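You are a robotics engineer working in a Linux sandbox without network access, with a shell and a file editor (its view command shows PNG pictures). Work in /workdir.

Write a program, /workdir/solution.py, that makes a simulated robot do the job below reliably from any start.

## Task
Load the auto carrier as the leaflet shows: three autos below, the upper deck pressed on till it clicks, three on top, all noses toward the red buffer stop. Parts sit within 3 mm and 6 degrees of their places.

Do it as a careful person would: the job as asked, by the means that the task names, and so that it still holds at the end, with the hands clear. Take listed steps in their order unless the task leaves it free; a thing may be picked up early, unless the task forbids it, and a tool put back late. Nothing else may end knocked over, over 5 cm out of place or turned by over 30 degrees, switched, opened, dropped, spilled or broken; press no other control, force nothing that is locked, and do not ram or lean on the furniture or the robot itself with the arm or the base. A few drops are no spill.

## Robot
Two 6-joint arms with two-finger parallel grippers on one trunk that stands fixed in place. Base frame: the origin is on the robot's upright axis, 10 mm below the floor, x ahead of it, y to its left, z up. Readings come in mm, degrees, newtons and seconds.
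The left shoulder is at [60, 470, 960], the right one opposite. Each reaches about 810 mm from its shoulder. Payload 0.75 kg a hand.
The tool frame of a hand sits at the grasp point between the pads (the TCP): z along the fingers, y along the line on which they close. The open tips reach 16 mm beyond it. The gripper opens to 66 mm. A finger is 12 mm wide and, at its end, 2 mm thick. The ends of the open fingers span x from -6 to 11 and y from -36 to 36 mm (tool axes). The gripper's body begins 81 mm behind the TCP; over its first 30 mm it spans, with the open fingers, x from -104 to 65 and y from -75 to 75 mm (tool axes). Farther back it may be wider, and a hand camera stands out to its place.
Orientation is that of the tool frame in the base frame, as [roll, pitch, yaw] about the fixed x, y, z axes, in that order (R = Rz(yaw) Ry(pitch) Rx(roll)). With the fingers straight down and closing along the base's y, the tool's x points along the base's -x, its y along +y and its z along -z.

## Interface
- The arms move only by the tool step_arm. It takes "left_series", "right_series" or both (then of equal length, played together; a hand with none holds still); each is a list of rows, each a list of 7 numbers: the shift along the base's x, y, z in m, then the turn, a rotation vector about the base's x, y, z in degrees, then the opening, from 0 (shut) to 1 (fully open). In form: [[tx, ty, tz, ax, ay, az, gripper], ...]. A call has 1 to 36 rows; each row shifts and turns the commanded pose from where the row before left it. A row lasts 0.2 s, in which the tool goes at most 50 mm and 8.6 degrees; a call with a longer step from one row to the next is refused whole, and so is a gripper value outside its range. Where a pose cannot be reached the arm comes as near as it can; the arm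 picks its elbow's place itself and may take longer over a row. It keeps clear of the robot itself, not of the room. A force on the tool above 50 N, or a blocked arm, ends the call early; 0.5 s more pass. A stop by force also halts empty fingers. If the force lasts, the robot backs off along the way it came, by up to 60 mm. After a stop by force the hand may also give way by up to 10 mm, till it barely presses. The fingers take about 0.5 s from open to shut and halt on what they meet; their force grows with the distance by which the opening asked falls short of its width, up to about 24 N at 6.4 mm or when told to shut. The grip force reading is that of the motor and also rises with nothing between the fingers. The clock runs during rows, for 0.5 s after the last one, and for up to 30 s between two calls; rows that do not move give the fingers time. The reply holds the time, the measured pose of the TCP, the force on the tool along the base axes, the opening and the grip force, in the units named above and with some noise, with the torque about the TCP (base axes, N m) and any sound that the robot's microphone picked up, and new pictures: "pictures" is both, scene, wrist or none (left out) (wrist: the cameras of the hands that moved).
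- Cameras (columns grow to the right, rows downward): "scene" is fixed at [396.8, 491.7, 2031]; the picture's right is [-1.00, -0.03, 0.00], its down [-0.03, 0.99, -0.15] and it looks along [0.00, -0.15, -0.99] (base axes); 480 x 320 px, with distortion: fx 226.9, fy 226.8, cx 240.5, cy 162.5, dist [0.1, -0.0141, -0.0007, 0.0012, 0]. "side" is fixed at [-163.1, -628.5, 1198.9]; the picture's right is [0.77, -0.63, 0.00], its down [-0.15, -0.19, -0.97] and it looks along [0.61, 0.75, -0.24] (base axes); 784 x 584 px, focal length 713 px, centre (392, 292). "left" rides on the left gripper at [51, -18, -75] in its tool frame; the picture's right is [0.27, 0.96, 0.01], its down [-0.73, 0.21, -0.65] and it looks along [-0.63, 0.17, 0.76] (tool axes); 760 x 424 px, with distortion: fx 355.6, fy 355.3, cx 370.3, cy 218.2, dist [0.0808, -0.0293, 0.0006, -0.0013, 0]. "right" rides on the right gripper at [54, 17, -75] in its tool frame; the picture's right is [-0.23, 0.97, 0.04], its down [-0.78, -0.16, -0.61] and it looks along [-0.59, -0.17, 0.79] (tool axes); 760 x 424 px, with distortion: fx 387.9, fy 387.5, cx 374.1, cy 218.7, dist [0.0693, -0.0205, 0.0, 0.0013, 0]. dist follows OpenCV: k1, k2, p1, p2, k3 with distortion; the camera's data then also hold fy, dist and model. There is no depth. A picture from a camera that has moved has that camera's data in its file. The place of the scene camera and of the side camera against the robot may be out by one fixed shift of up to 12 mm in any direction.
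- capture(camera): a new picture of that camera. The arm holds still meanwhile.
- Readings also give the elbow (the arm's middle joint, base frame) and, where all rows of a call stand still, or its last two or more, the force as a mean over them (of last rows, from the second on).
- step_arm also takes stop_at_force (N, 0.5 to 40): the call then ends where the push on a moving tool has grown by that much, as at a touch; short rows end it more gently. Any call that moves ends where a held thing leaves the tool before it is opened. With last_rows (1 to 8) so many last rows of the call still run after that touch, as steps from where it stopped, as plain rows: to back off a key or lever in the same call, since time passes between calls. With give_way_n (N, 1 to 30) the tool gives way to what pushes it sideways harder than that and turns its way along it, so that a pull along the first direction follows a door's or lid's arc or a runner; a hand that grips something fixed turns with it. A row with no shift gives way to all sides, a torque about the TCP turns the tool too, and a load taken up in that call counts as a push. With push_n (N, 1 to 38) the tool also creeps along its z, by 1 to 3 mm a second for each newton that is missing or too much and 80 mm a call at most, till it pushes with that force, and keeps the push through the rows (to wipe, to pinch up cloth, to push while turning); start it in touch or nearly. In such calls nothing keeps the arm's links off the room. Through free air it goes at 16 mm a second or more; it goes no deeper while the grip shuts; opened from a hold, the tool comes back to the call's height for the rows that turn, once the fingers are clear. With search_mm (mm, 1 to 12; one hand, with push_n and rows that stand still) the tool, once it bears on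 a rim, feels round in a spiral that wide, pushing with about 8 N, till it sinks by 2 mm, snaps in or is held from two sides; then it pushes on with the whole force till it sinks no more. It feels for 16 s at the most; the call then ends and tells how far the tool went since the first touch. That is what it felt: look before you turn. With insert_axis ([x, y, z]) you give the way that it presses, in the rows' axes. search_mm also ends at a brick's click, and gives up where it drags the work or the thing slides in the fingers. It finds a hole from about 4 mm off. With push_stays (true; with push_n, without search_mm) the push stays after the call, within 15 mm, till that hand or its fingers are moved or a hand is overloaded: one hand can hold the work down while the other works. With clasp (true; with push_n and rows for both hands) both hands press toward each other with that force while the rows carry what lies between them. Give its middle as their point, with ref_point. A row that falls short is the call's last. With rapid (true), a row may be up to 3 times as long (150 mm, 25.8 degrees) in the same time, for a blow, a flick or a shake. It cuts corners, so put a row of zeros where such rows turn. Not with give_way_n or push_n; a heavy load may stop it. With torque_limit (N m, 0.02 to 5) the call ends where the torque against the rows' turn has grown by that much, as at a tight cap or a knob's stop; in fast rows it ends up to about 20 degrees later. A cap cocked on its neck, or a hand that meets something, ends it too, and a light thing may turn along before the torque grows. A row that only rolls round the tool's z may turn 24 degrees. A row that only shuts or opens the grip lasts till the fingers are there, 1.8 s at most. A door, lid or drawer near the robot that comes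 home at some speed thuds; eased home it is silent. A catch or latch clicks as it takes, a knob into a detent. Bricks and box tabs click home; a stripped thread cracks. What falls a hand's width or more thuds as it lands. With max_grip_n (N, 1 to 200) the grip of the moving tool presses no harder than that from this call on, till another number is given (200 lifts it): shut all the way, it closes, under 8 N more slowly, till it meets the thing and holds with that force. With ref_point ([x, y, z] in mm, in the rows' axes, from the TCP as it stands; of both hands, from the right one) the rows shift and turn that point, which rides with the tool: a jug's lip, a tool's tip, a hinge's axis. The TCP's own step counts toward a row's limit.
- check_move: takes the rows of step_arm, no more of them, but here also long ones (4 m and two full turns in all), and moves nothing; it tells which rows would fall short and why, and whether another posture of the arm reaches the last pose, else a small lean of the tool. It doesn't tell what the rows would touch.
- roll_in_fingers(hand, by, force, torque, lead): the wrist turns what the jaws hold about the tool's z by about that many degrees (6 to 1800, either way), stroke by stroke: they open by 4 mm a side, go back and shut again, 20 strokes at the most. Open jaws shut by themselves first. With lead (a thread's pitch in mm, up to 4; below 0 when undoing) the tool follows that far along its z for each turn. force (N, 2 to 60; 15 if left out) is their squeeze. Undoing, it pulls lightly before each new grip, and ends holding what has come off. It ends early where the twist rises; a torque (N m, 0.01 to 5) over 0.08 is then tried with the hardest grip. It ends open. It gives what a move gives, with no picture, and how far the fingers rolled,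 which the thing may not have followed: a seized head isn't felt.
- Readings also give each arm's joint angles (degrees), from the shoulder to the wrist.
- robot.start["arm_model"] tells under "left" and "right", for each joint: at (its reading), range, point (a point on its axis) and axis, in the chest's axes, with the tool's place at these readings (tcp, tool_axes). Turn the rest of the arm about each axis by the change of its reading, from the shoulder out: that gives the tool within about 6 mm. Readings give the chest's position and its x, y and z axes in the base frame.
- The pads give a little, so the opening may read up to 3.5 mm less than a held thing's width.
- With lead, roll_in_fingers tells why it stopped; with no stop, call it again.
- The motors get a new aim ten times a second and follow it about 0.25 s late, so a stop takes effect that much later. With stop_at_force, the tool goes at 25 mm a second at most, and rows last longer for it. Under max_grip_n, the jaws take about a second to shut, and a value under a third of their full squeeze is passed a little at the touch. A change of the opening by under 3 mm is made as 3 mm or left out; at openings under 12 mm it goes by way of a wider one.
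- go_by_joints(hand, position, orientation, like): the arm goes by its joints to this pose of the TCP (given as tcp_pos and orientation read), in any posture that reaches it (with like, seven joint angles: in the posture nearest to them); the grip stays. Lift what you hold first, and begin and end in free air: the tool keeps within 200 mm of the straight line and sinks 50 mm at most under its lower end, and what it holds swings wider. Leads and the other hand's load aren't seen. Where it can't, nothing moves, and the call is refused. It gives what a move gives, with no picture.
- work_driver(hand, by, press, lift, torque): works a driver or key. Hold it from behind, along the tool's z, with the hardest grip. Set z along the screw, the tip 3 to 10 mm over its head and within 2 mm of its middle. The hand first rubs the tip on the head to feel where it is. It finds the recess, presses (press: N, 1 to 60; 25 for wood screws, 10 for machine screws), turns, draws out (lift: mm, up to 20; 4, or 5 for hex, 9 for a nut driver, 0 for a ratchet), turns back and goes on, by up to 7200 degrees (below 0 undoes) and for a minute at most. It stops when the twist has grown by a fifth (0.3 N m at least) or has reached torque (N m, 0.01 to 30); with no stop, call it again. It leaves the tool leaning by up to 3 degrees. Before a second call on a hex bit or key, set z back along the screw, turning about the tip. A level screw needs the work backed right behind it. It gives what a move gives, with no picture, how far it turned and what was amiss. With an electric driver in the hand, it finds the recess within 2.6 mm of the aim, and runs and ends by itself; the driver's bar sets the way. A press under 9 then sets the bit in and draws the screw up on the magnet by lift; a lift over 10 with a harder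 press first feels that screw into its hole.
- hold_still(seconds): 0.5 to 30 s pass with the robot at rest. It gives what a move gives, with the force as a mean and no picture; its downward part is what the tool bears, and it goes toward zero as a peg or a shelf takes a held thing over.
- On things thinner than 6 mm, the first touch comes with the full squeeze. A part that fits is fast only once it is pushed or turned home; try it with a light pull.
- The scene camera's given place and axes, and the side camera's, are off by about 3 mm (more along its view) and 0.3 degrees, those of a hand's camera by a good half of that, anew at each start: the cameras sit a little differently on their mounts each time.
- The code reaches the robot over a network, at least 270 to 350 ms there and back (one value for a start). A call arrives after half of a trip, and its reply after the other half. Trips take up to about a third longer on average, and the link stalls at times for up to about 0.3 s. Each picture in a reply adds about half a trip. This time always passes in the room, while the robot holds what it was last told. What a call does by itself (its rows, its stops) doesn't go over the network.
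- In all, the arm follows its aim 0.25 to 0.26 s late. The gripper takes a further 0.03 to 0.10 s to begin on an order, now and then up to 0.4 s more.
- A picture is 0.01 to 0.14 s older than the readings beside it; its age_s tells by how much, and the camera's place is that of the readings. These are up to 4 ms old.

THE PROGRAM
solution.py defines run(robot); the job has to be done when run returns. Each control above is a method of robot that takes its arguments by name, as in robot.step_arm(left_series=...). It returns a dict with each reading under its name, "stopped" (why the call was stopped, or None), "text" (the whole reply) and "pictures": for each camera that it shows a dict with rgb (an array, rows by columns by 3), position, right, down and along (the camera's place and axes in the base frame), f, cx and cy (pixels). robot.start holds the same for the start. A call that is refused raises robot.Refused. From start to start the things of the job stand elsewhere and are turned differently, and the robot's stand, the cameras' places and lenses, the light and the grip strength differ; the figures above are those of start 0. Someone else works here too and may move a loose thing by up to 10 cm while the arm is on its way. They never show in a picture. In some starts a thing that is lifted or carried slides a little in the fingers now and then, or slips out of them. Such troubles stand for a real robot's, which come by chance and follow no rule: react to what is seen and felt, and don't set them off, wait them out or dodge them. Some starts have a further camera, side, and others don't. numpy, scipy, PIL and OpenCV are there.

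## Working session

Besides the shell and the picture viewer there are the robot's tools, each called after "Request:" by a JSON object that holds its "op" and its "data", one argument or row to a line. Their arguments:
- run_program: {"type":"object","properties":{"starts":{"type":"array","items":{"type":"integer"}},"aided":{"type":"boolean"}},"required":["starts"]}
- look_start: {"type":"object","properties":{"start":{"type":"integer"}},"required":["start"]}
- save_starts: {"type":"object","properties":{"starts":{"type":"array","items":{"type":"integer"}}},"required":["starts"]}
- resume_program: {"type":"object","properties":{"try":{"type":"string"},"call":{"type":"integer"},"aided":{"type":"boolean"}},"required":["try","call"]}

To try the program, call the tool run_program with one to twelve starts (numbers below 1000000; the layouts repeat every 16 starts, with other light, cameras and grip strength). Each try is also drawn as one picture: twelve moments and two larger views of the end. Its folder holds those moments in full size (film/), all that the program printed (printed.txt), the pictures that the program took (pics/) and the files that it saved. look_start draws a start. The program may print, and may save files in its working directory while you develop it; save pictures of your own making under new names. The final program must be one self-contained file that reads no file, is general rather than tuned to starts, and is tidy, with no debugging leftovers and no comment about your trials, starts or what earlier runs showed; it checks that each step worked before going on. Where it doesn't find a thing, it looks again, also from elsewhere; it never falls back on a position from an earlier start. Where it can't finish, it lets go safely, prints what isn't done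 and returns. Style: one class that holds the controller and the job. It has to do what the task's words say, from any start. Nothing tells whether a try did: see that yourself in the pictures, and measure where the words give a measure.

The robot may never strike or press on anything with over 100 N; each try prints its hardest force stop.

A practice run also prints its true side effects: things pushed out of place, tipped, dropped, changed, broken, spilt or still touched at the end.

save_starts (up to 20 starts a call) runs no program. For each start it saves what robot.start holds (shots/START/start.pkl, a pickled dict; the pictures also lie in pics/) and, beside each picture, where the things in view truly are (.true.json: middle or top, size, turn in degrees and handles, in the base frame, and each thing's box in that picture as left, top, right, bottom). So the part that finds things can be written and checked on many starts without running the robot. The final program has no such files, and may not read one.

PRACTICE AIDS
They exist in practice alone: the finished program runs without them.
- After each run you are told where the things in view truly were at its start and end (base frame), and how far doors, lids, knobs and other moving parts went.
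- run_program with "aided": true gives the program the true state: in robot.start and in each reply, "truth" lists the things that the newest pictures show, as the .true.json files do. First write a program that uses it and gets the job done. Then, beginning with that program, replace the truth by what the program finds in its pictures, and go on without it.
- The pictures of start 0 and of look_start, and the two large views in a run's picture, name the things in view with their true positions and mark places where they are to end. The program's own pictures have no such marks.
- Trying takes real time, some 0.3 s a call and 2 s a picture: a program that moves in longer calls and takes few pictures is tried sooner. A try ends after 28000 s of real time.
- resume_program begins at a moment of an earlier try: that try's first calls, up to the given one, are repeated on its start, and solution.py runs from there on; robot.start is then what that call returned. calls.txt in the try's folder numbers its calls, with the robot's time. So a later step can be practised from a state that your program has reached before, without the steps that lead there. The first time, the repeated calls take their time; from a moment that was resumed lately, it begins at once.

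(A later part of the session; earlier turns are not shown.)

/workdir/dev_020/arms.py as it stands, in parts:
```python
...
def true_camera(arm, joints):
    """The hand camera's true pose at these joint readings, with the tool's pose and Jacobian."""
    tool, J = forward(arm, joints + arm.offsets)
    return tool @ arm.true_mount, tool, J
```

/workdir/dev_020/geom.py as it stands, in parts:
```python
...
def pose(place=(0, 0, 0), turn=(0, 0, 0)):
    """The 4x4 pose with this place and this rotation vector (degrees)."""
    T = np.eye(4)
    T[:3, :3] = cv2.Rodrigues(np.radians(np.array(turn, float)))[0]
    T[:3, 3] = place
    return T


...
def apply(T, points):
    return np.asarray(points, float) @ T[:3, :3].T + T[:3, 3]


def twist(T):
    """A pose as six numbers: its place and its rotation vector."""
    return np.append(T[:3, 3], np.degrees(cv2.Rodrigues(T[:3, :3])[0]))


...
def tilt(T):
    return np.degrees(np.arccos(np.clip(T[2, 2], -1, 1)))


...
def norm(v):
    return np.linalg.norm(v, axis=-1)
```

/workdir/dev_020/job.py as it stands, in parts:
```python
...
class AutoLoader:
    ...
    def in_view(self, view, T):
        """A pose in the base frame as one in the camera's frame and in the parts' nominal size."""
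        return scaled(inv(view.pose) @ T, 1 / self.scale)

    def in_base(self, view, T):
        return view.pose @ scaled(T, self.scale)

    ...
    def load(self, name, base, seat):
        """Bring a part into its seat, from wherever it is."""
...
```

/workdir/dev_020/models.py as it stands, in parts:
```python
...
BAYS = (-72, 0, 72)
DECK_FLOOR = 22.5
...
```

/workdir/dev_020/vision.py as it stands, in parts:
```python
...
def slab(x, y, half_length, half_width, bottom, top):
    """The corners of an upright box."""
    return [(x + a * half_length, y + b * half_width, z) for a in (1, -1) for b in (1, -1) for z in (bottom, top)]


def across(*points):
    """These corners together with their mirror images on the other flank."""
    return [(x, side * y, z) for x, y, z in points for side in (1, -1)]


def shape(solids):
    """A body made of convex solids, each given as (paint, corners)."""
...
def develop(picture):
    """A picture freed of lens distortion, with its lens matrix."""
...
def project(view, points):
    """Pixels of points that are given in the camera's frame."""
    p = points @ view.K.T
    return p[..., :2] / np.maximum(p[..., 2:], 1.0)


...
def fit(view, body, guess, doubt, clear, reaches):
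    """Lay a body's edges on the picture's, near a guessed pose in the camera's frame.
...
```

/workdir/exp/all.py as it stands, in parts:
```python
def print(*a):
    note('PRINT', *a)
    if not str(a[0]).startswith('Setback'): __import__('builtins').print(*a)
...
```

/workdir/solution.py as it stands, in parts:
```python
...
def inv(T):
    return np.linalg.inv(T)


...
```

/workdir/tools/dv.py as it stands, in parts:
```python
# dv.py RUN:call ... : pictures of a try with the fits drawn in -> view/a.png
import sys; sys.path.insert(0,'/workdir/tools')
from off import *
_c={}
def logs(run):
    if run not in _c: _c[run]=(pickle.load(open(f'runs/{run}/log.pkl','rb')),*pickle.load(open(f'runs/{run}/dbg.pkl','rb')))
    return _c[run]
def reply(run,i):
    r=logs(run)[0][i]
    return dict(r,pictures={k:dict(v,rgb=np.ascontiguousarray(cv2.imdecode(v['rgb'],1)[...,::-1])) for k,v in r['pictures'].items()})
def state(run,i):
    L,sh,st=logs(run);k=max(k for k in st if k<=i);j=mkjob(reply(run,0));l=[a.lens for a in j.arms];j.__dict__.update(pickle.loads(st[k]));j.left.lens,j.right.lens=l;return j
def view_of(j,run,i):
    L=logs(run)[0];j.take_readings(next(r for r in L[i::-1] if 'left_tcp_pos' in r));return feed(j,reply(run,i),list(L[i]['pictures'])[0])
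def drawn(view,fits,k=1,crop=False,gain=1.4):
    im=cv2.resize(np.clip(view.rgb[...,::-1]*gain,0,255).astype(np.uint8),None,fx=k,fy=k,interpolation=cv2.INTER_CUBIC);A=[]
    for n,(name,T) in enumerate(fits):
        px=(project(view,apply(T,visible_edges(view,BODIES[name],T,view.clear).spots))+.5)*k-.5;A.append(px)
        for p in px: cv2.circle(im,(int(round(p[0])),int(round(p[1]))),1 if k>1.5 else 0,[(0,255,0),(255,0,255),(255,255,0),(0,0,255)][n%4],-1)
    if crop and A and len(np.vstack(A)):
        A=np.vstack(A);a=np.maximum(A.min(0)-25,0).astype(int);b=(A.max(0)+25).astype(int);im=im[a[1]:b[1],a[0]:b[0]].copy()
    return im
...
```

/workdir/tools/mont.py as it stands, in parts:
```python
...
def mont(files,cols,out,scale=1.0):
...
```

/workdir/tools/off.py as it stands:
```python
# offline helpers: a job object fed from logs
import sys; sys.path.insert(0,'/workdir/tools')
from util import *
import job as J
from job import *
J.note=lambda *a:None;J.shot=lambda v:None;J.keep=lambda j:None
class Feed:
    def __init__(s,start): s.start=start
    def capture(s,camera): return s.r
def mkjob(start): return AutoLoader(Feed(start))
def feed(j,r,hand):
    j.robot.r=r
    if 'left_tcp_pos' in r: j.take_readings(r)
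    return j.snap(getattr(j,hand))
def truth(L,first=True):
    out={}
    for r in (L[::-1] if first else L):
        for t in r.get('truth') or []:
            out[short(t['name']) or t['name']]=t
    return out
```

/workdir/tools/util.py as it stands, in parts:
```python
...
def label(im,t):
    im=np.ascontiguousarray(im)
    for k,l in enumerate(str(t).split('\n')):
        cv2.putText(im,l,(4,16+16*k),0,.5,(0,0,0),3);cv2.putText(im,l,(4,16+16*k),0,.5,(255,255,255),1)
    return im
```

```bash
cd /workdir; export OMP_NUM_THREADS=1 OPENBLAS_NUM_THREADS=1; cat > /tmp/a.py <<'E'
import sys; sys.path.insert(0,'/workdir/tools')
from dv import *
ims=[]
for run,c in [a.split(':') for a in sys.argv[1:]]:
    c=int(c);v=develop(list(reply(run,c)['pictures'].values())[0])
    im=drawn(v,logs(run)[1][c][1][:1],2.4,False,2.0)
    ims.append(label(np.ascontiguousarray(im[:,int(270*2.4):int(570*2.4)]),f'{run}:{c}'))
mont(ims,3,'view/a.png')
E
python3 /tmp/a.py 020_start62:164 020_start62:168 020_start62:170
```

```text
(no output)
```

View /workdir/view/a.png

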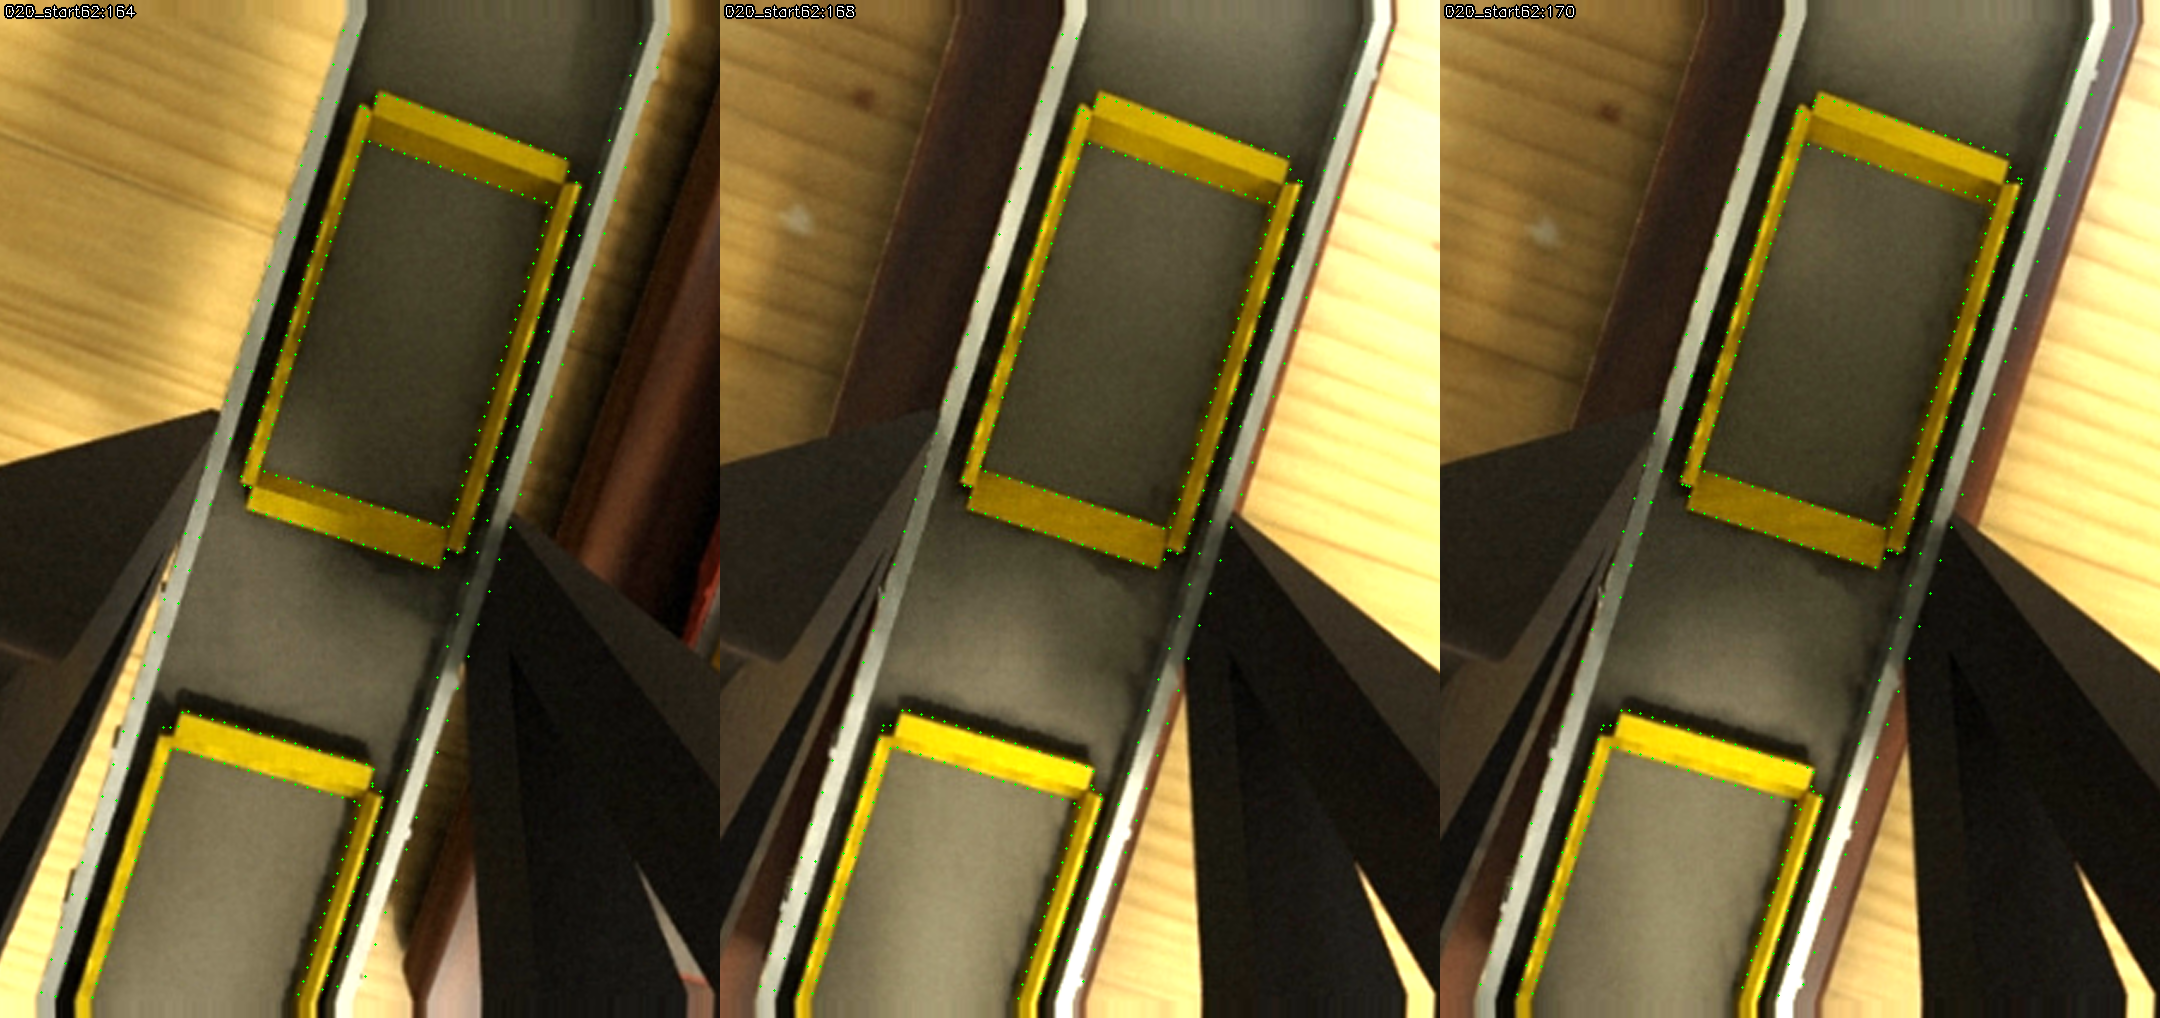

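```bash
cd /workdir; export OMP_NUM_THREADS=1 OPENBLAS_NUM_THREADS=1; cat tools/off.py | head -40; cat > tools/d1.py <<'E'
# dataset of the held deck's pictures
import sys,re; sys.path.insert(0,'/workdir/tools')
from dv import *
import dv
f=lambda l:[float(v) for v in re.findall(r'-?\d+\.\d*',l)]
out=[]
for run in sys.argv[2:]:
    run=run[5:];dv._c.clear();L,sh,st=logs(run)
    def at(i,n):
        for r in L[i::-1]:
            for t in r.get('truth') or []:
                if t['name'].startswith(n): return t
    name=None
    for l in open(f'runs/{run}/notes.txt'):
        w=l.split()
        if len(w)<3: continue
        if w[1]=='pick': hand,name=w[2],w[3];hold0=None;n=0
        if w[1]=='hold' and name=='deck' and n<3:
            n+=1
            i=int(w[0]);j=state(run,i);v=view_of(j,run,i);v.pose=sh[i][0]
            if hold0 is None:
                c=f(l)[-6:];hold0=inv(v.pose)@j.in_base(v,sh[i][1][0][1])@inv(pose(c[:3],c[3:]))
            out.append(dict(run=run,i=i,n=n,hand=hand,kind='hold',rgb=v.rgb.astype(np.uint8),K=v.K,clear=v.clear,pose=v.pose,scale=j.scale,guess=j.in_view(v,v.pose@hold0),fit=sh[i][1][0][1],truth=at(i,'upper'),tool=true_camera(v.arm,v.joints)[1]))
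        if w[1:3]==['see','deck'] and name=='deck' and float(w[4])>0.6:
            i=int(w[0]);j=state(run,i);v=view_of(j,run,i);v.pose=sh[i][0];T=dict(sh[i][1])['deck']
            out.append(dict(run=run,i=i,n=0,hand=v.arm.hand,kind='see',rgb=v.rgb.astype(np.uint8),K=v.K,clear=v.clear,pose=v.pose,scale=j.scale,guess=T,fit=T,truth=at(i,'upper')))
pickle.dump(out,open(sys.argv[1],'wb'));print(len(out))
E
(python3 tools/d1.py /tmp/dA.pkl runs/018_* runs/019_start4* & python3 tools/d1.py /tmp/dB.pkl runs/019_start5[01246] runs/020_*; wait)
```

```text
# offline helpers: a job object fed from logs
import sys; sys.path.insert(0,'/workdir/tools')
from util import *
import job as J
from job import *
J.note=lambda *a:None;J.shot=lambda v:None;J.keep=lambda j:None
class Feed:
    def __init__(s,start): s.start=start
    def capture(s,camera): return s.r
def mkjob(start): return AutoLoader(Feed(start))
def feed(j,r,hand):
    j.robot.r=r
    if 'left_tcp_pos' in r: j.take_readings(r)
    return j.snap(getattr(j,hand))
def truth(L,first=True):
    out={}
    for r in (L[::-1] if first else L):
        for t in r.get('truth') or []:
            out[short(t['name']) or t['name']]=t
    return out
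141
174
```

```bash
cd /workdir; export OMP_NUM_THREADS=1 OPENBLAS_NUM_THREADS=1; cat > /tmp/a.py <<'E'
import sys; sys.path.insert(0,'/workdir/tools')
from dv import *
D=pickle.load(open('/tmp/dA.pkl','rb'))+pickle.load(open('/tmp/dB.pkl','rb'))
ims=[]
for key in [('019_start44','left'),('020_start65','left'),('019_start50','left'),('020_start66','left'),('018_start38','left'),('019_start45','left')]:
    d=[d for d in D if d['kind']=='hold' and (d['run'],d['hand'])==key][0]
    v=Record(rgb=d['rgb'].astype(np.float32),K=d['K'],clear=d['clear'])
    k=4;im=drawn(v,[('deck',d['fit'])],k,False,1.7)
    c=project(v,apply(d['fit'],np.array([[0,0,22.5]])))[0]
    a=(np.array([c[0]-95,c[1]+10])*k).astype(int)
    ims.append(label(np.ascontiguousarray(im[a[1]:a[1]+120*k,a[0]:a[0]+160*k]),key[0]))
mont(ims,3,'view/a.png')
E
python3 /tmp/a.py
```

```text
(no output)
```

View /workdir/view/a.png

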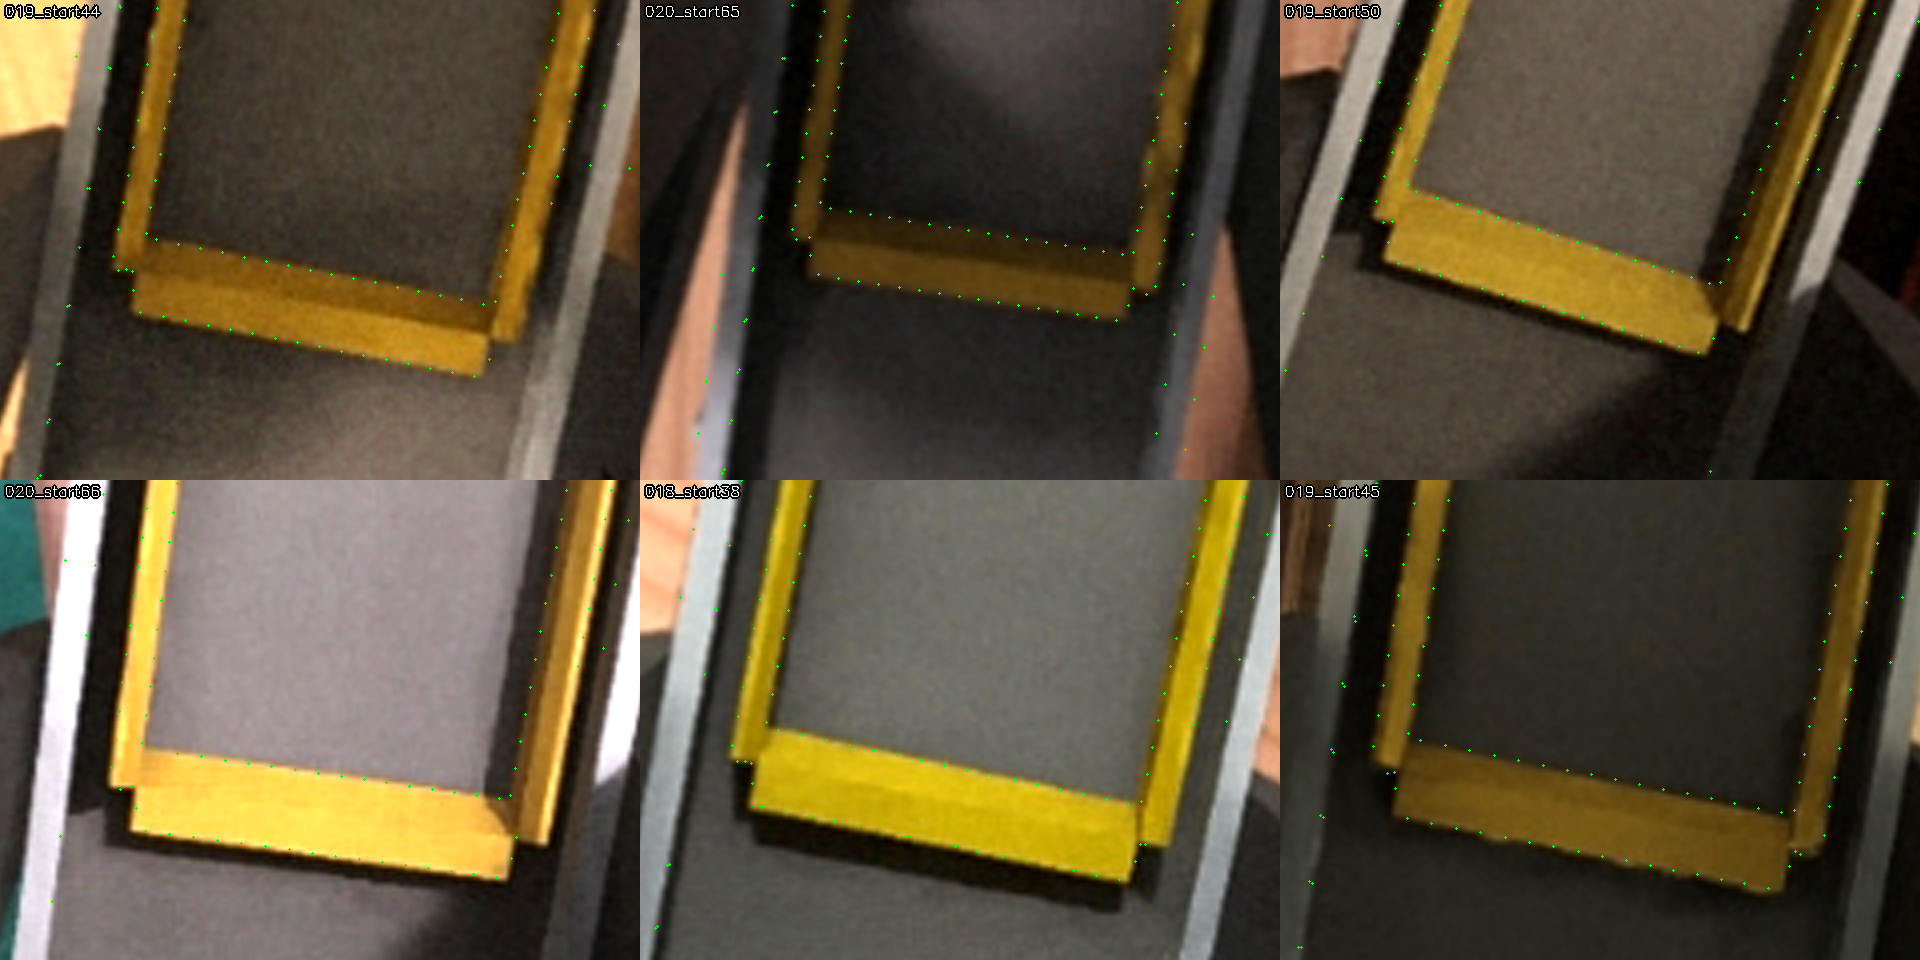

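```bash
cd /workdir; export OMP_NUM_THREADS=1 OPENBLAS_NUM_THREADS=1; cat > tools/d2.py <<'E'
import sys; sys.path.insert(0,'/workdir/tools')
from dv import *
from multiprocessing import Pool
D=pickle.load(open('/tmp/dA.pkl','rb'))+pickle.load(open('/tmp/dB.pkl','rb'))
P0=dict(c0=19.4,c1=21.4,c2=23.9,ch=2.3,cw=11.4,r0=11.4,r1=12.8,r2=13.0,rh=3.8,rl=21.6,s0=15.5,s1=17.1,sh=26.0,sb=16.9,lin=0,flat=0)
def model(P):
    p=Record(**P);F=DECK_FLOOR
    S=[("floor", slab(0, 0, 113.9, p.s0, F - 1, F))]
    for side in (1,-1):
        S.append(("sill", slab(0, side*(p.s0+p.s1)/2, 113.9, (p.s1-p.s0)/2, p.sb, p.sh)))
        if p.lin: S.append(("floor", slab(0, side*(p.s0-.05), 113.9, .05, F, p.sh)))
        S += [("sill", slab(x, side * 14.4, 1.4, 1.4, 0.0, 20)) for x in (-108, -36, 36, 108)]
        for x in BAYS:
            chock = [(p.c0, 0), (p.c1, p.ch), (p.c2, p.ch), (p.c2, 0)]
            rail = [(p.r0, 0), (p.r1, p.rh), (p.r2, 0)]+[(p.r2,p.rh)]*p.flat
            S += [("chock", across(*[(x + side * a, p.cw, F + h) for a, h in chock])),
                       ("chock", [(x + end * p.rl, side * y, F + h) for end in (1, -1) for y, h in rail])]
    return shape(S)
def V(d):
    rgb=d['rgb'].astype(np.float32);return Record(rgb=rgb,smooth=cv2.GaussianBlur(rgb,(3,3),.7),K=d['K'],clear=d['clear'])
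def one(a):
    k,P,doubt,key=a;d=D[k];B=model(P);v=V(d)
    f=fit(v,B,d[key],doubt,v.clear,(12,8,4,3) if key=='guess' else (5,3,3))
    return f.share,f.pose,tilt(d['pose']@f.pose)-d['truth']['tilt']
def ev(pool,idx,P,doubt=(3,1,2,3,5,2),key='guess'):
    R=pool.map(one,[(k,P,doubt,key) for k in idx]);return np.array([r[0] for r in R]),np.array([r[2] for r in R]),[r[1] for r in R]
H=[k for k,d in enumerate(D) if d['kind']=='hold' and norm(twist(inv(d['guess'])@d['fit'])[[2,4]])<4.5]
S=[k for k,d in enumerate(D) if d['kind']=='see']
if __name__=='__main__':
    import time
    pool=Pool(2);print(len(H),len(S))
    for ch in [{},dict(lin=1),dict(lin=1,flat=1,r0=11.8,r1=12.6,r2=13.0),dict(lin=0,flat=1,r0=11.8,r1=12.6,r2=13.0)]:
        t=time.time();s,e,_=ev(pool,H,P0|ch);s2,e2,_=ev(pool,S[::2],P0|ch,(3,3,3,3,3,3));print(ch,s.mean().round(3),e.std().round(2),e.mean().round(2),'|',s2.mean().round(3),e2.std().round(2),e2.mean().round(2),round(time.time()-t))
E
python3 tools/d2.py
```

```text
97 208
{} 0.777 1.87 -0.4 | 0.835 1.33 1.75 4
{'lin': 1} 0.731 1.12 0.12 | 0.805 0.82 0.7 5
{'lin': 1, 'flat': 1, 'r0': 11.8, 'r1': 12.6, 'r2': 13.0} 0.705 1.3 0.16 | 0.801 1.0 0.95 6
{'lin': 0, 'flat': 1, 'r0': 11.8, 'r1': 12.6, 'r2': 13.0} 0.705 2.02 -0.11 | 0.79 1.33 1.62 4
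```

```bash
cd /workdir; export OMP_NUM_THREADS=1 OPENBLAS_NUM_THREADS=1; cat > tools/d3.py <<'E'
import sys; sys.path.insert(0,'/workdir/tools')
from d2 import *
import time
pool=Pool(2);t0=time.time()
def obj(P):
    s,e,_=ev(pool,H,P);s2,e2,_=ev(pool,S[::3],P,(3,3,3,3,3,3));r=np.sqrt((e**2).mean());r2=np.sqrt((e2**2).mean())
    return s.mean()+.5*s2.mean()-.04*r-.02*r2,(round(s.mean(),3),round(r,2),round(s2.mean(),3),round(r2,2))
P=P0|dict(lin=1);best,info=obj(P);print(best,info)
for step in (.3,.15):
    for k in 'r0 r1 rh r2 cw s0 s1 sh c0 c2 ch rl'.split():
        for sg in (1,-1):
            ok=False
            while time.time()-t0<520:
                Q=P|{k:round(P[k]+sg*step*(2 if k[1]=='h' else 1),2)};o,i=obj(Q)
                if o<=best+.001: break
                P,best,info,ok=Q,o,i,True;print(k,P[k],round(o,3),i,flush=True)
            if ok: break
print(P)
E
python3 tools/d3.py | sed 's/np.float64//g'
```

```text
1.0713656372908684 ((0.731), (1.13), (0.812), (1.05))
r1 13.1 1.123 ((0.76), (0.88), (0.833), (0.92))
r2 12.7 1.125 ((0.759), (0.83), (0.831), (0.8))
s0 15.2 1.183 ((0.806), (0.96), (0.889), (1.42))
rh 3.5 1.189 ((0.811), (0.95), (0.89), (1.41))
s0 15.35 1.199 ((0.805), (0.64), (0.87), (0.76))
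s1 17.25 1.208 ((0.809), (0.64), (0.876), (0.64))
sh 25.7 1.226 ((0.822), (0.61), (0.885), (0.69))
c2 24.05 1.23 ((0.825), (0.57), (0.885), (0.77))
{'c0': 19.4, 'c1': 21.4, 'c2': 24.05, 'ch': 2.3, 'cw': 11.4, 'r0': 11.4, 'r1': 13.1, 'r2': 12.7, 'rh': 3.5, 'rl': 21.6, 's0': 15.35, 's1': 17.25, 'sh': 25.7, 'sb': 16.9, 'lin': 1, 'flat': 0}
```

```bash
cd /workdir; export OMP_NUM_THREADS=1 OPENBLAS_NUM_THREADS=1; sed -i "s/P=P0|dict(lin=1);/P={'c0': 19.4, 'c1': 21.4, 'c2': 24.05, 'ch': 2.3, 'cw': 11.4, 'r0': 11.4, 'r1': 13.1, 'r2': 12.2, 'rh': 3.5, 'rl': 21.6, 's0': 15.35, 's1': 17.25, 'sh': 25.7, 'sb': 16.9, 'lin': 1, 'flat': 0};/; s/for step in (.3,.15)/for step in (.2,.1)/; s/ch rl'/ch rl sb'/" tools/d3.py; python3 tools/d3.py | sed 's/np.float64//g'
```

```text
1.224474395884269 ((0.822), (0.58), (0.882), (0.75))
r2 12.4 1.226 ((0.823), (0.57), (0.882), (0.74))
r2 12.6 1.229 ((0.825), (0.57), (0.884), (0.73))
cw 11.5 1.231 ((0.825), (0.57), (0.886), (0.73))
{'c0': 19.4, 'c1': 21.4, 'c2': 24.05, 'ch': 2.3, 'cw': 11.5, 'r0': 11.4, 'r1': 13.1, 'r2': 12.6, 'rh': 3.5, 'rl': 21.6, 's0': 15.35, 's1': 17.25, 'sh': 25.7, 'sb': 16.9, 'lin': 1, 'flat': 0}
```

```bash
cd /workdir; export OMP_NUM_THREADS=1 OPENBLAS_NUM_THREADS=1; grep "see carrier" runs/020_start60/notes.txt | awk '{printf "%s:%s/%s ", $1,$5,$7}'; K=2.2 C=2 python3 tools/dv.py 020_start60:146,156 020_start62:137,139
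```

```text
16:0.59/320 18:0.58/487 20:0.59/522 22:0.58/507 32:0.61/326 32:0.59/503 32:0.63/543 32:0.61/528 32:0.64/207 32:0.65/190 43:0.60/248 49:0.53/190 54:0.47/385 85:0.41/115 89:0.55/98 93:0.52/87 98:0.36/190 107:0.45/121 110:0.62/136 115:0.40/220 117:0.31/100 119:0.41/154 121:0.41/207 146:0.34/50 
```

View /workdir/view/a.png

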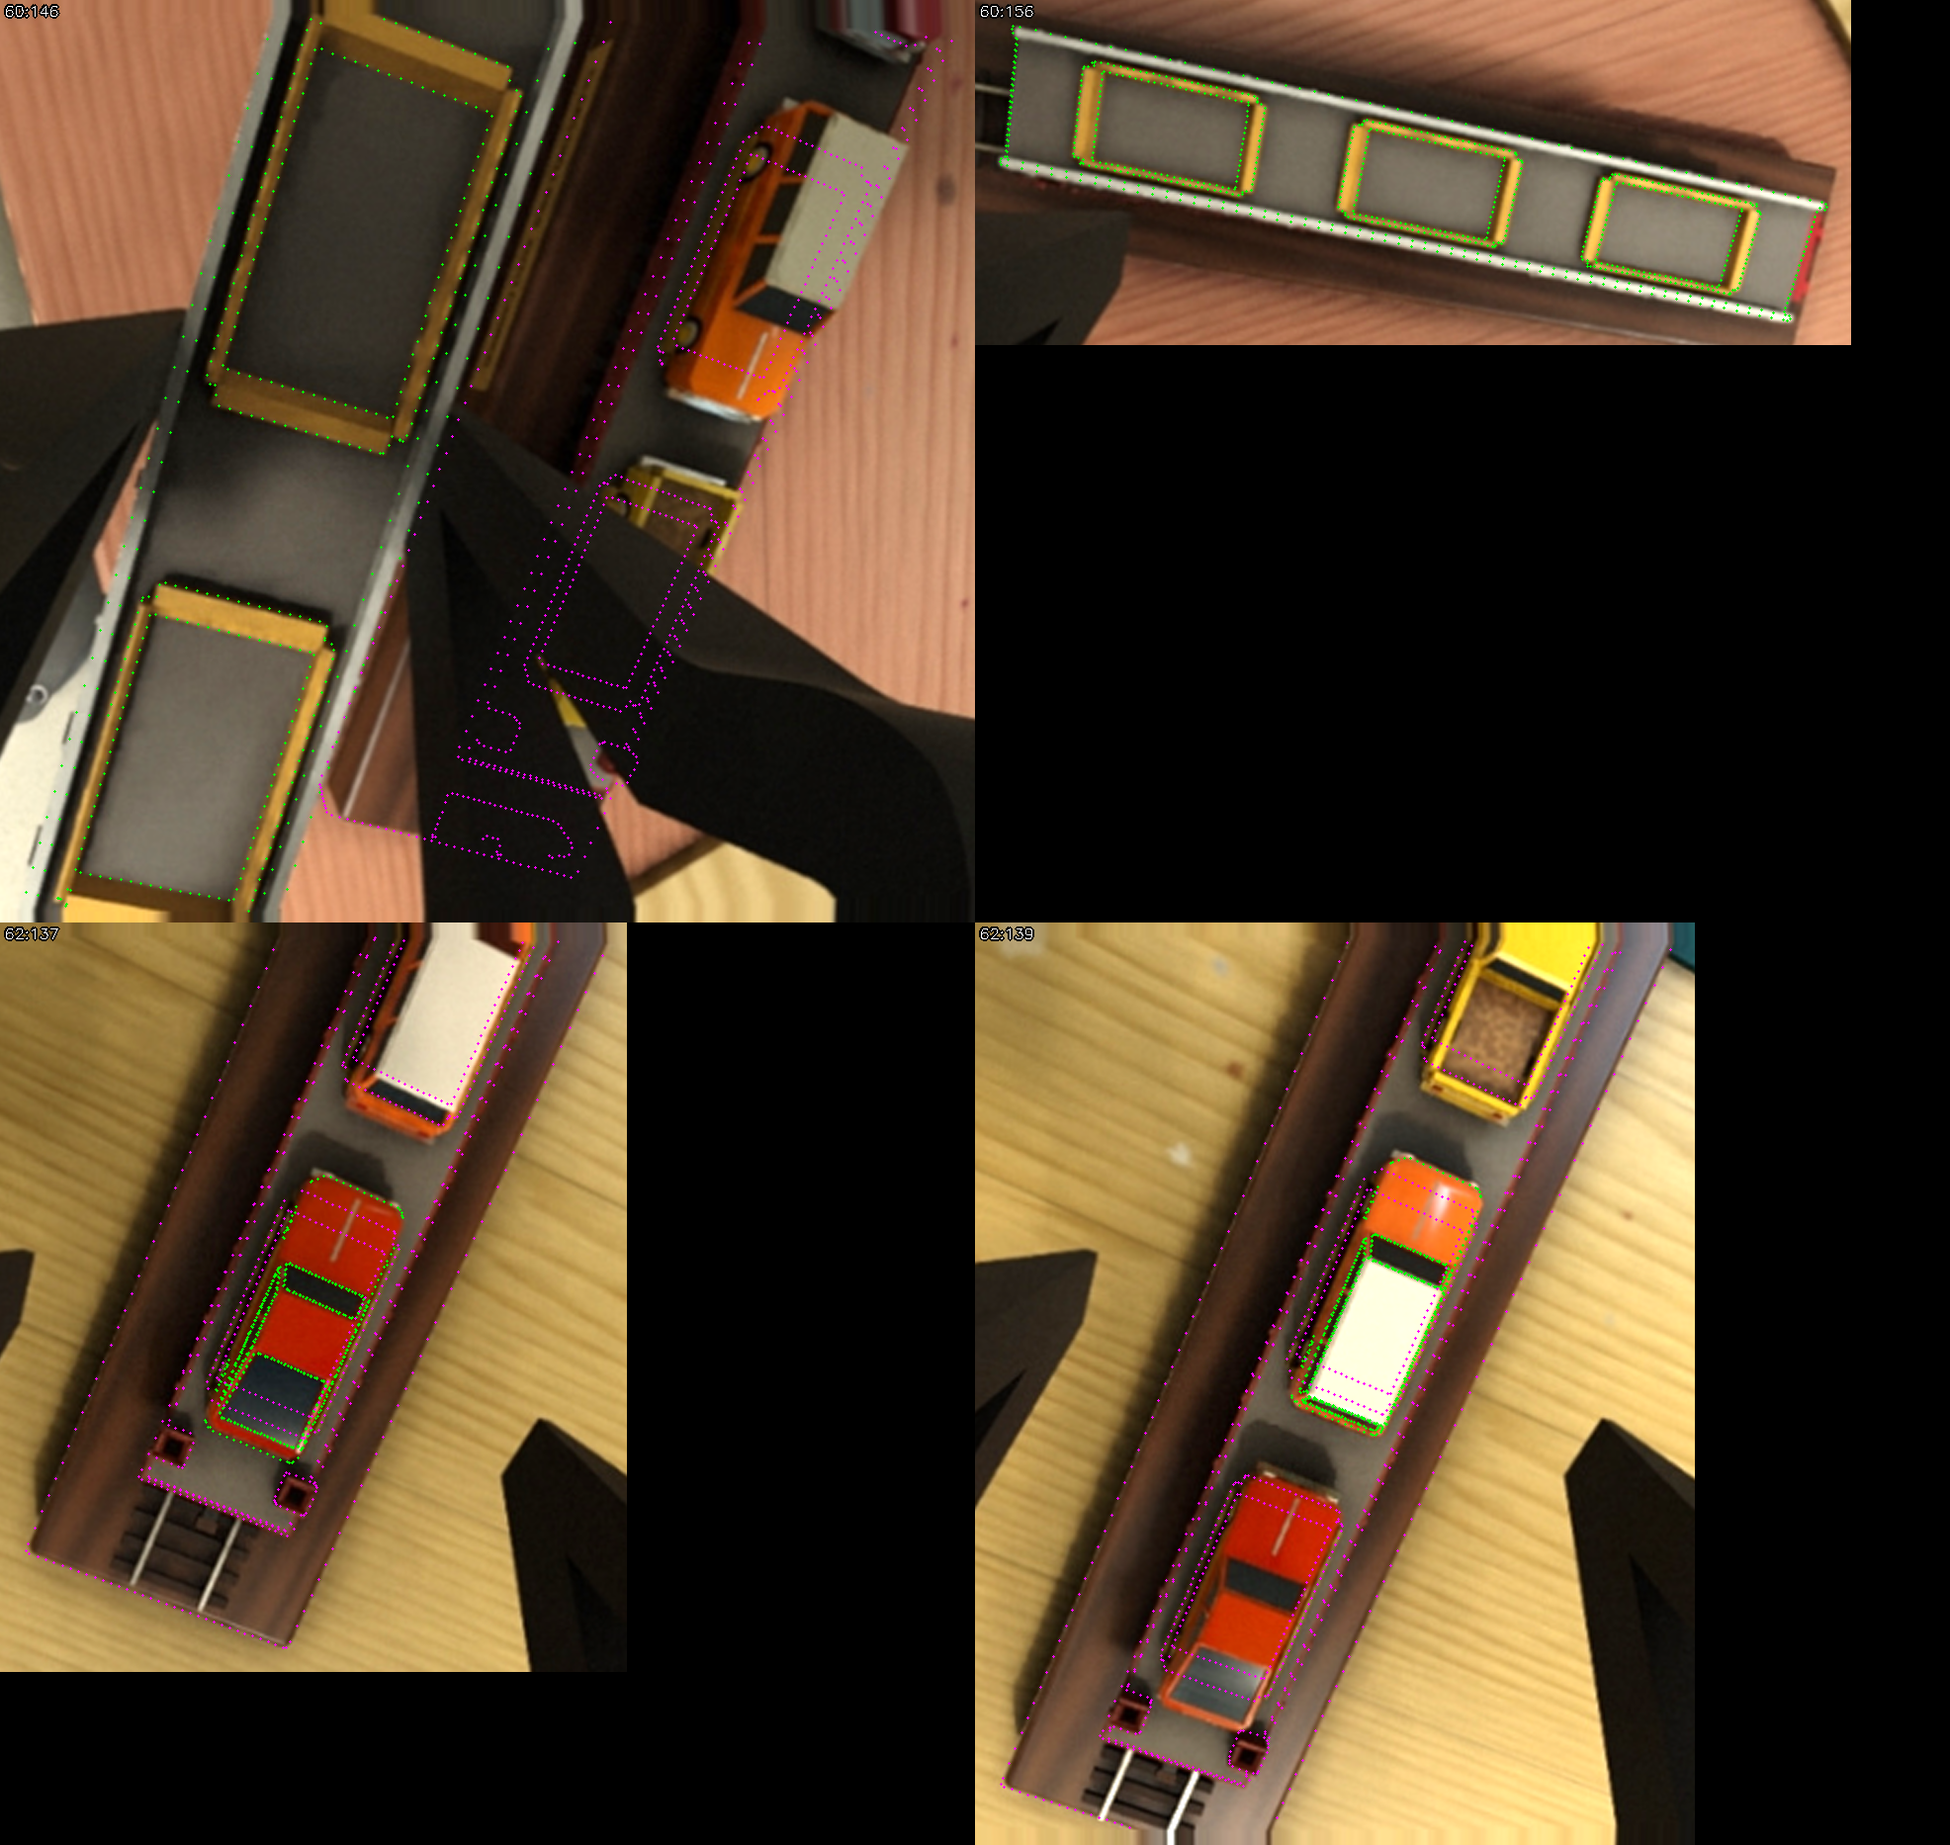

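```bash
cd /workdir; grep -E "see carrier|seated" runs/020_start60/notes.txt | awk '$1>80' | sed 's/  */ /g' | cut -c1-90; python3 - <<'E'
import pickle
L=pickle.load(open('/workdir/runs/020_start60/log.pkl','rb'));last={}
for i,r in enumerate(L):
    for t in r.get('truth') or []:
        if t['name'] in('auto carrier',) or t['name']=='upper deck' and i>146:
            s=(t['centre'],t['yaw'],t['tilt'])
            if last.get(t['name'])!=s: print(i,t['name'],s)
            last[t['name']]=s
        elif 'model' in t['name']: last[t['name']]=(t['centre'],t['yaw'],t['tilt'])
for k,v in last.items(): print(k,v)
E
```

```text
85 see carrier 1 0.41 0.79 115 [0.34 0.71 0.11 0.63 1.76 0.27] 
89 see carrier 1 0.55 0.81 98 [ 0.12 -0.2 0.56 0.34 0.42 0.11] 
93 see carrier 1 0.52 0.79 87 [ 0.02 0.01 -0.11 0.28 0.19 0.03] 
98 see carrier 1 0.36 0.72 190 [-0.32 0.03 -0.18 1.72 2.29 0.19] 
98 seated? orange [ 0.39 1.2 -2.11 -3.72 1.48 -0.44]
107 see carrier 1 0.45 0.63 121 [ 0.67 1.08 0.52 1.71 2.71 -0.23] 
110 see carrier 1 0.62 0.65 136 [ 0.66 0.2 -0.64 2.23 3.26 -0.2 ] 
115 see carrier 1 0.40 0.68 220 [-0.41 0.33 -0.03 1.54 2.26 -0.05] 
115 seated? yellow [ 0.12 0.67 -0.65 -4.89 1.62 -0.4 ]
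117 see carrier 1 0.31 0.75 100 [-1.09 -1.14 0.88 1.17 0.89 -1.01] 
117 seated? red [ 1.02 1.89 -0.05 0.3 0.17 0.66]
119 see carrier 1 0.41 0.77 154 [-0.09 -1.67 -0.27 0.41 0.31 -0.09] 
119 seated? red [ 0.49 1.62 -0.24 0.13 0.22 0.87]
121 see carrier 1 0.41 0.75 207 [-0.03 -0.49 0.02 0.23 0.97 -0.09] 
121 seated? orange [ 0.9 1.38 -0.95 0.34 -0.08 0.11]
121 seated? yellow [-0.94 0.17 0.05 -4.67 1.47 0.02]
146 see carrier 1 0.34 0.64 50 [ 0.11 -0.26 0.07 0.58 0.22 -1.46] 
156 seated? deck [-0.1 0.79 0.93 0.51 -0.22 -1.24]
207 seated? blue [ 0.35 0.93 0.24 -2.5 1.73 1.83]
245 seated? white [-0.39 0.53 0.96 -3.85 2.34 -0.51]
267 seated? teal [ 0.62 1.37 -3.97 -2.03 1.84 0.63]
269 seated? blue [ 0.59 1.21 0.19 -0.13 0.38 1.46]
271 seated? white [ 0.24 1.09 -0.11 -0.12 0.33 0.09]
271 seated? teal [ 0.51 1.15 -3.53 -2.01 1.8 0.57]
0 auto carrier ([491.0, 179.0, 820.0], -127.0, 0)Traceback (most recent call last):
  File "<stdin>", line 9, in <module>
KeyError: 'yaw'
```

```bash
cd /workdir; export OMP_NUM_THREADS=1 OPENBLAS_NUM_THREADS=1; python3 - <<'E'
import pickle
L=pickle.load(open('/workdir/runs/020_start60/log.pkl','rb'));last={}
for i,r in enumerate(L):
    for t in r.get('truth') or []:
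        if t['name'] in('auto carrier',) or t['name']=='upper deck' and i>146:
            s=(t['centre'],t['yaw'],t['tilt'])
            if last.get(t['name'])!=s: print(i,t['name'],s)
            last[t['name']]=s
        elif ' model ' in t['name'] and 'yaw' in t: last[t['name']]=(t['centre'],t['yaw'],t['tilt'])
for k,v in last.items(): print(k,v)
E
grep survey runs/020_start60/notes.txt | sed 's/  */ /g' | sed -n '4p;$p'; K=2.2 C=2 python3 tools/dv.py 020_start60:98,110,115,121; sed -n 1,110p dev/arms.py
```

```text
0 auto carrier ([491.0, 179.0, 820.0], -127.0, 0)
147 upper deck ([489.0, 177.0, 860.0], -128.0, 4)
148 upper deck ([491.0, 178.0, 855.0], -128.0, 4)
149 upper deck ([490.0, 180.0, 856.0], -128.0, 4)
151 upper deck ([491.0, 180.0, 853.0], -128.0, 4)
152 upper deck ([489.0, 181.0, 849.0], -128.0, 0)
162 upper deck ([490.0, 180.0, 848.0], -128.0, 0)
163 auto carrier ([492.0, 179.0, 820.0], -127.0, 0)
204 auto carrier ([491.0, 179.0, 820.0], -127.0, 0)
auto carrier ([491.0, 179.0, 820.0], -127.0, 0)
red model coupe ([533.0, 236.0, 843.0], -127.0, 0)
orange model wagon ([492.0, 179.0, 843.0], -127.0, 0)
yellow model pickup ([450.0, 123.0, 843.0], -127.0, 0)
blue model van ([533.0, 235.0, 866.0], -127.0, 0)
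white model coupe ([490.0, 181.0, 866.0], -128.0, 0)
teal model wagon ([446.0, 125.0, 866.0], -128.0, 0)
long model boxcar ([691.0, 164.0, 830.0], -98.0, 0)
roofwalk model boxcar ([725.0, 144.0, 829.0], -98.0, 0)
heavily chipped model boxcar ([763.0, 139.0, 828.0], -98.0, 0)
lightly chipped model boxcar ([802.0, 133.0, 831.0], -100.0, 0)
upper deck ([490.0, 180.0, 848.0], -128.0, 0)
22 survey [ 1.12 0.67 -0.5 -3.19 -0.4 0.27] [ 1.29 0.1 -2.39] 0.98 797.88
32 survey [-0.93 0.48 -0.09 2.72 -0.28 0.8 ] [0.15 0.69 0.47] 0.98 796.63
from leaflet import *
# ---- BEGIN
# ------------------------------------------------------------------ arms

JOINTS = [0, 1, 3, 4, 5, 6]
OPEN = 66.0
TIP = np.array([3.0, 0.0, 16.1])
WRIST = 200.0
REACH = 588.0
FINGER = [[(8.0, 0.0, 16.1), (-2.0, 0.0, 16.1), (8.0, 1.8, 16.1), (-2.0, 1.8, 16.1)],
          [(14.9, 2.4, -8.9), (-10.6, 2.4, -8.9), (13.0, 12.9, -8.9), (-8.8, 12.9, -8.9)],
          [(24, 5, -42), (-22, 5, -42), (19, 36, -46), (-19, 36, -46)],
          [(15, 1, -100), (-15, 1, -100), (19, 44, -100), (-19, 44, -100)]]
GRIPPER = [across((25, 60, -81), (-25, 60, -81), (40, 70, -130), (-40, 70, -130), (45, 45, -240), (-45, 45, -240)),
           across((66, 42, -61), (70, 42, -90), (25, 42, -70), (45, 42, -130)),
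           across((-106, 24, -102), (-60, 24, -93), (-106, 24, -140), (-30, 24, -140))]


def fingers(opening):
    """Both fingers in the tool's frame, piece by piece from the tips on."""
    return Record(solids=[np.array([(x, side * (opening / 2 + y), z) for x, y, z in near + far])
                          for near, far in zip(FINGER, FINGER[1:]) for side in (1, -1)])


@cache
def bulk(name, size):
    """The room that a part of this scale takes up, or a hand with this opening."""
    if name == "hand":
        blocks = GRIPPER + fingers(size).solids
    elif name == "carrier":
        blocks = size * np.array([slab(0, 0, 150, 35, -33, -19), slab(0, 0, 135, 18.3, -19, 3.8)])
    else:
        x, y, z = size * np.abs(BODIES[name].spots).max(0)
        blocks = [slab(0, 0, x, y, 0, z)]
    return shape([("tyre", block) for block in blocks])


def distance(one, A, other, B):
    """About how far apart two bodies are at these poses; below zero where they overlap."""
    def outside(points, body):
        return np.maximum.reduceat(points @ body.planes[:, :3].T + body.planes[:, 3], body.first, axis=1).min()

    T = inv(B) @ A
    return min(outside(apply(T, one.spots[::3]), other), outside(apply(inv(T), other.spots[::3]), one))


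def tips(T):
    return apply(T, TIP)


def hand_pose(place, yaw=0.0, lean=0.0):
    """The tool's pose with its fingertips here. Leaning turns the camera toward straight down."""
    return pose(place, (0, 0, yaw)) @ turn(y=180 + lean) @ shift(*-TIP)


def read_pose(reply, hand):
    T = shift(*reply[hand + "_tcp_pos"])
    T[:3, :3] = Rotation.from_euler("xyz", reply[hand + "_orientation"], degrees=True).as_matrix()
    return T


def frame(place, directions):
    """The pose with this place and, nearly, these three axes."""
    return pose(place, Rotation.from_matrix(np.transpose(directions)).as_rotvec(degrees=True))


def camera_pose(picture):
    return frame(picture["position"], [picture["right"], picture["down"], picture["along"]])


def new_arm(hand, start):
    """An arm's geometry and state.

    offsets and mount_errors tell how the true joints and the true camera differ from their
    readings. play holds what lies between a command and the readings that it leads to: a fixed
    shift, a fixed turn, each joint's sag and each joint's dead band.
    """
    model = start["arm_model"][hand]
    chest = frame(start["chest position"], start["chest axes"])
    points = apply(chest, model["point"])[JOINTS]
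    directions = np.array(model["axis"])[JOINTS] @ chest[:3, :3].T
    directions /= norm(directions)[:, None]
    screws = np.zeros((6, 4, 4))
    screws[:, :3, :3] = np.cross(np.eye(3), directions[:, None])
    screws[:, :3, 3] = np.cross(points, directions)
    home = np.array(model["at"])[JOINTS]
    tool = read_pose(start, hand)
    mount = inv(tool) @ camera_pose(start["pictures"][hand])
    return Record(hand=hand, points=points, directions=directions, screws=screws, home=home,
                  limits=np.array(model["range"])[JOINTS], tool=chest @ frame(model["tcp"], model["tool_axes"]),
                  mount=mount, true_mount=mount, mount_errors=[], offsets=np.zeros(6), joints=home, command=tool,
                  play=np.array([0, 0, 8, 0, 0, 0, 0, 1.1, 0.2, 0, 0.2, 0, 0.3, 0.7, 0.4, 0.15, 0.06, 0.38]),
                  play_doubt=np.diag(np.square([2, 2, 5, 1, 1, 1, 0.1, 0.15, 0.7, 0.2, 0.3, 0.2,
                                                0.06, 0.14, 0.08, 0.03, 0.01, 0.08])),
                  opening=OPEN, width=start[hand + "_gripper_width"], held=None, hold=None, job=None,
                  parked=False, lens=develop(start["pictures"][hand]))


def forward(arm, joints):
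    """The tool's pose at these joint angles, and its shift and turn for a degree of each joint."""
    angles = np.radians(joints - arm.home)[:, None, None]
    chain = np.eye(4) + np.sin(angles) * arm.screws + (1 - np.cos(angles)) * arm.screws @ arm.screws
    for i in range(1, 6):
        chain[i] = chain[i - 1] @ chain[i]
    T = chain[5] @ arm.tool
    directions = np.einsum("nij,nj->ni", chain[:, :3, :3], arm.directions)
    points = np.einsum("nij,nj->ni", chain[:, :3, :3], arm.points) + chain[:, :3, 3]
    return T, np.hstack([np.radians(np.cross(directions, T[:3, 3] - points)), directions]).T
```

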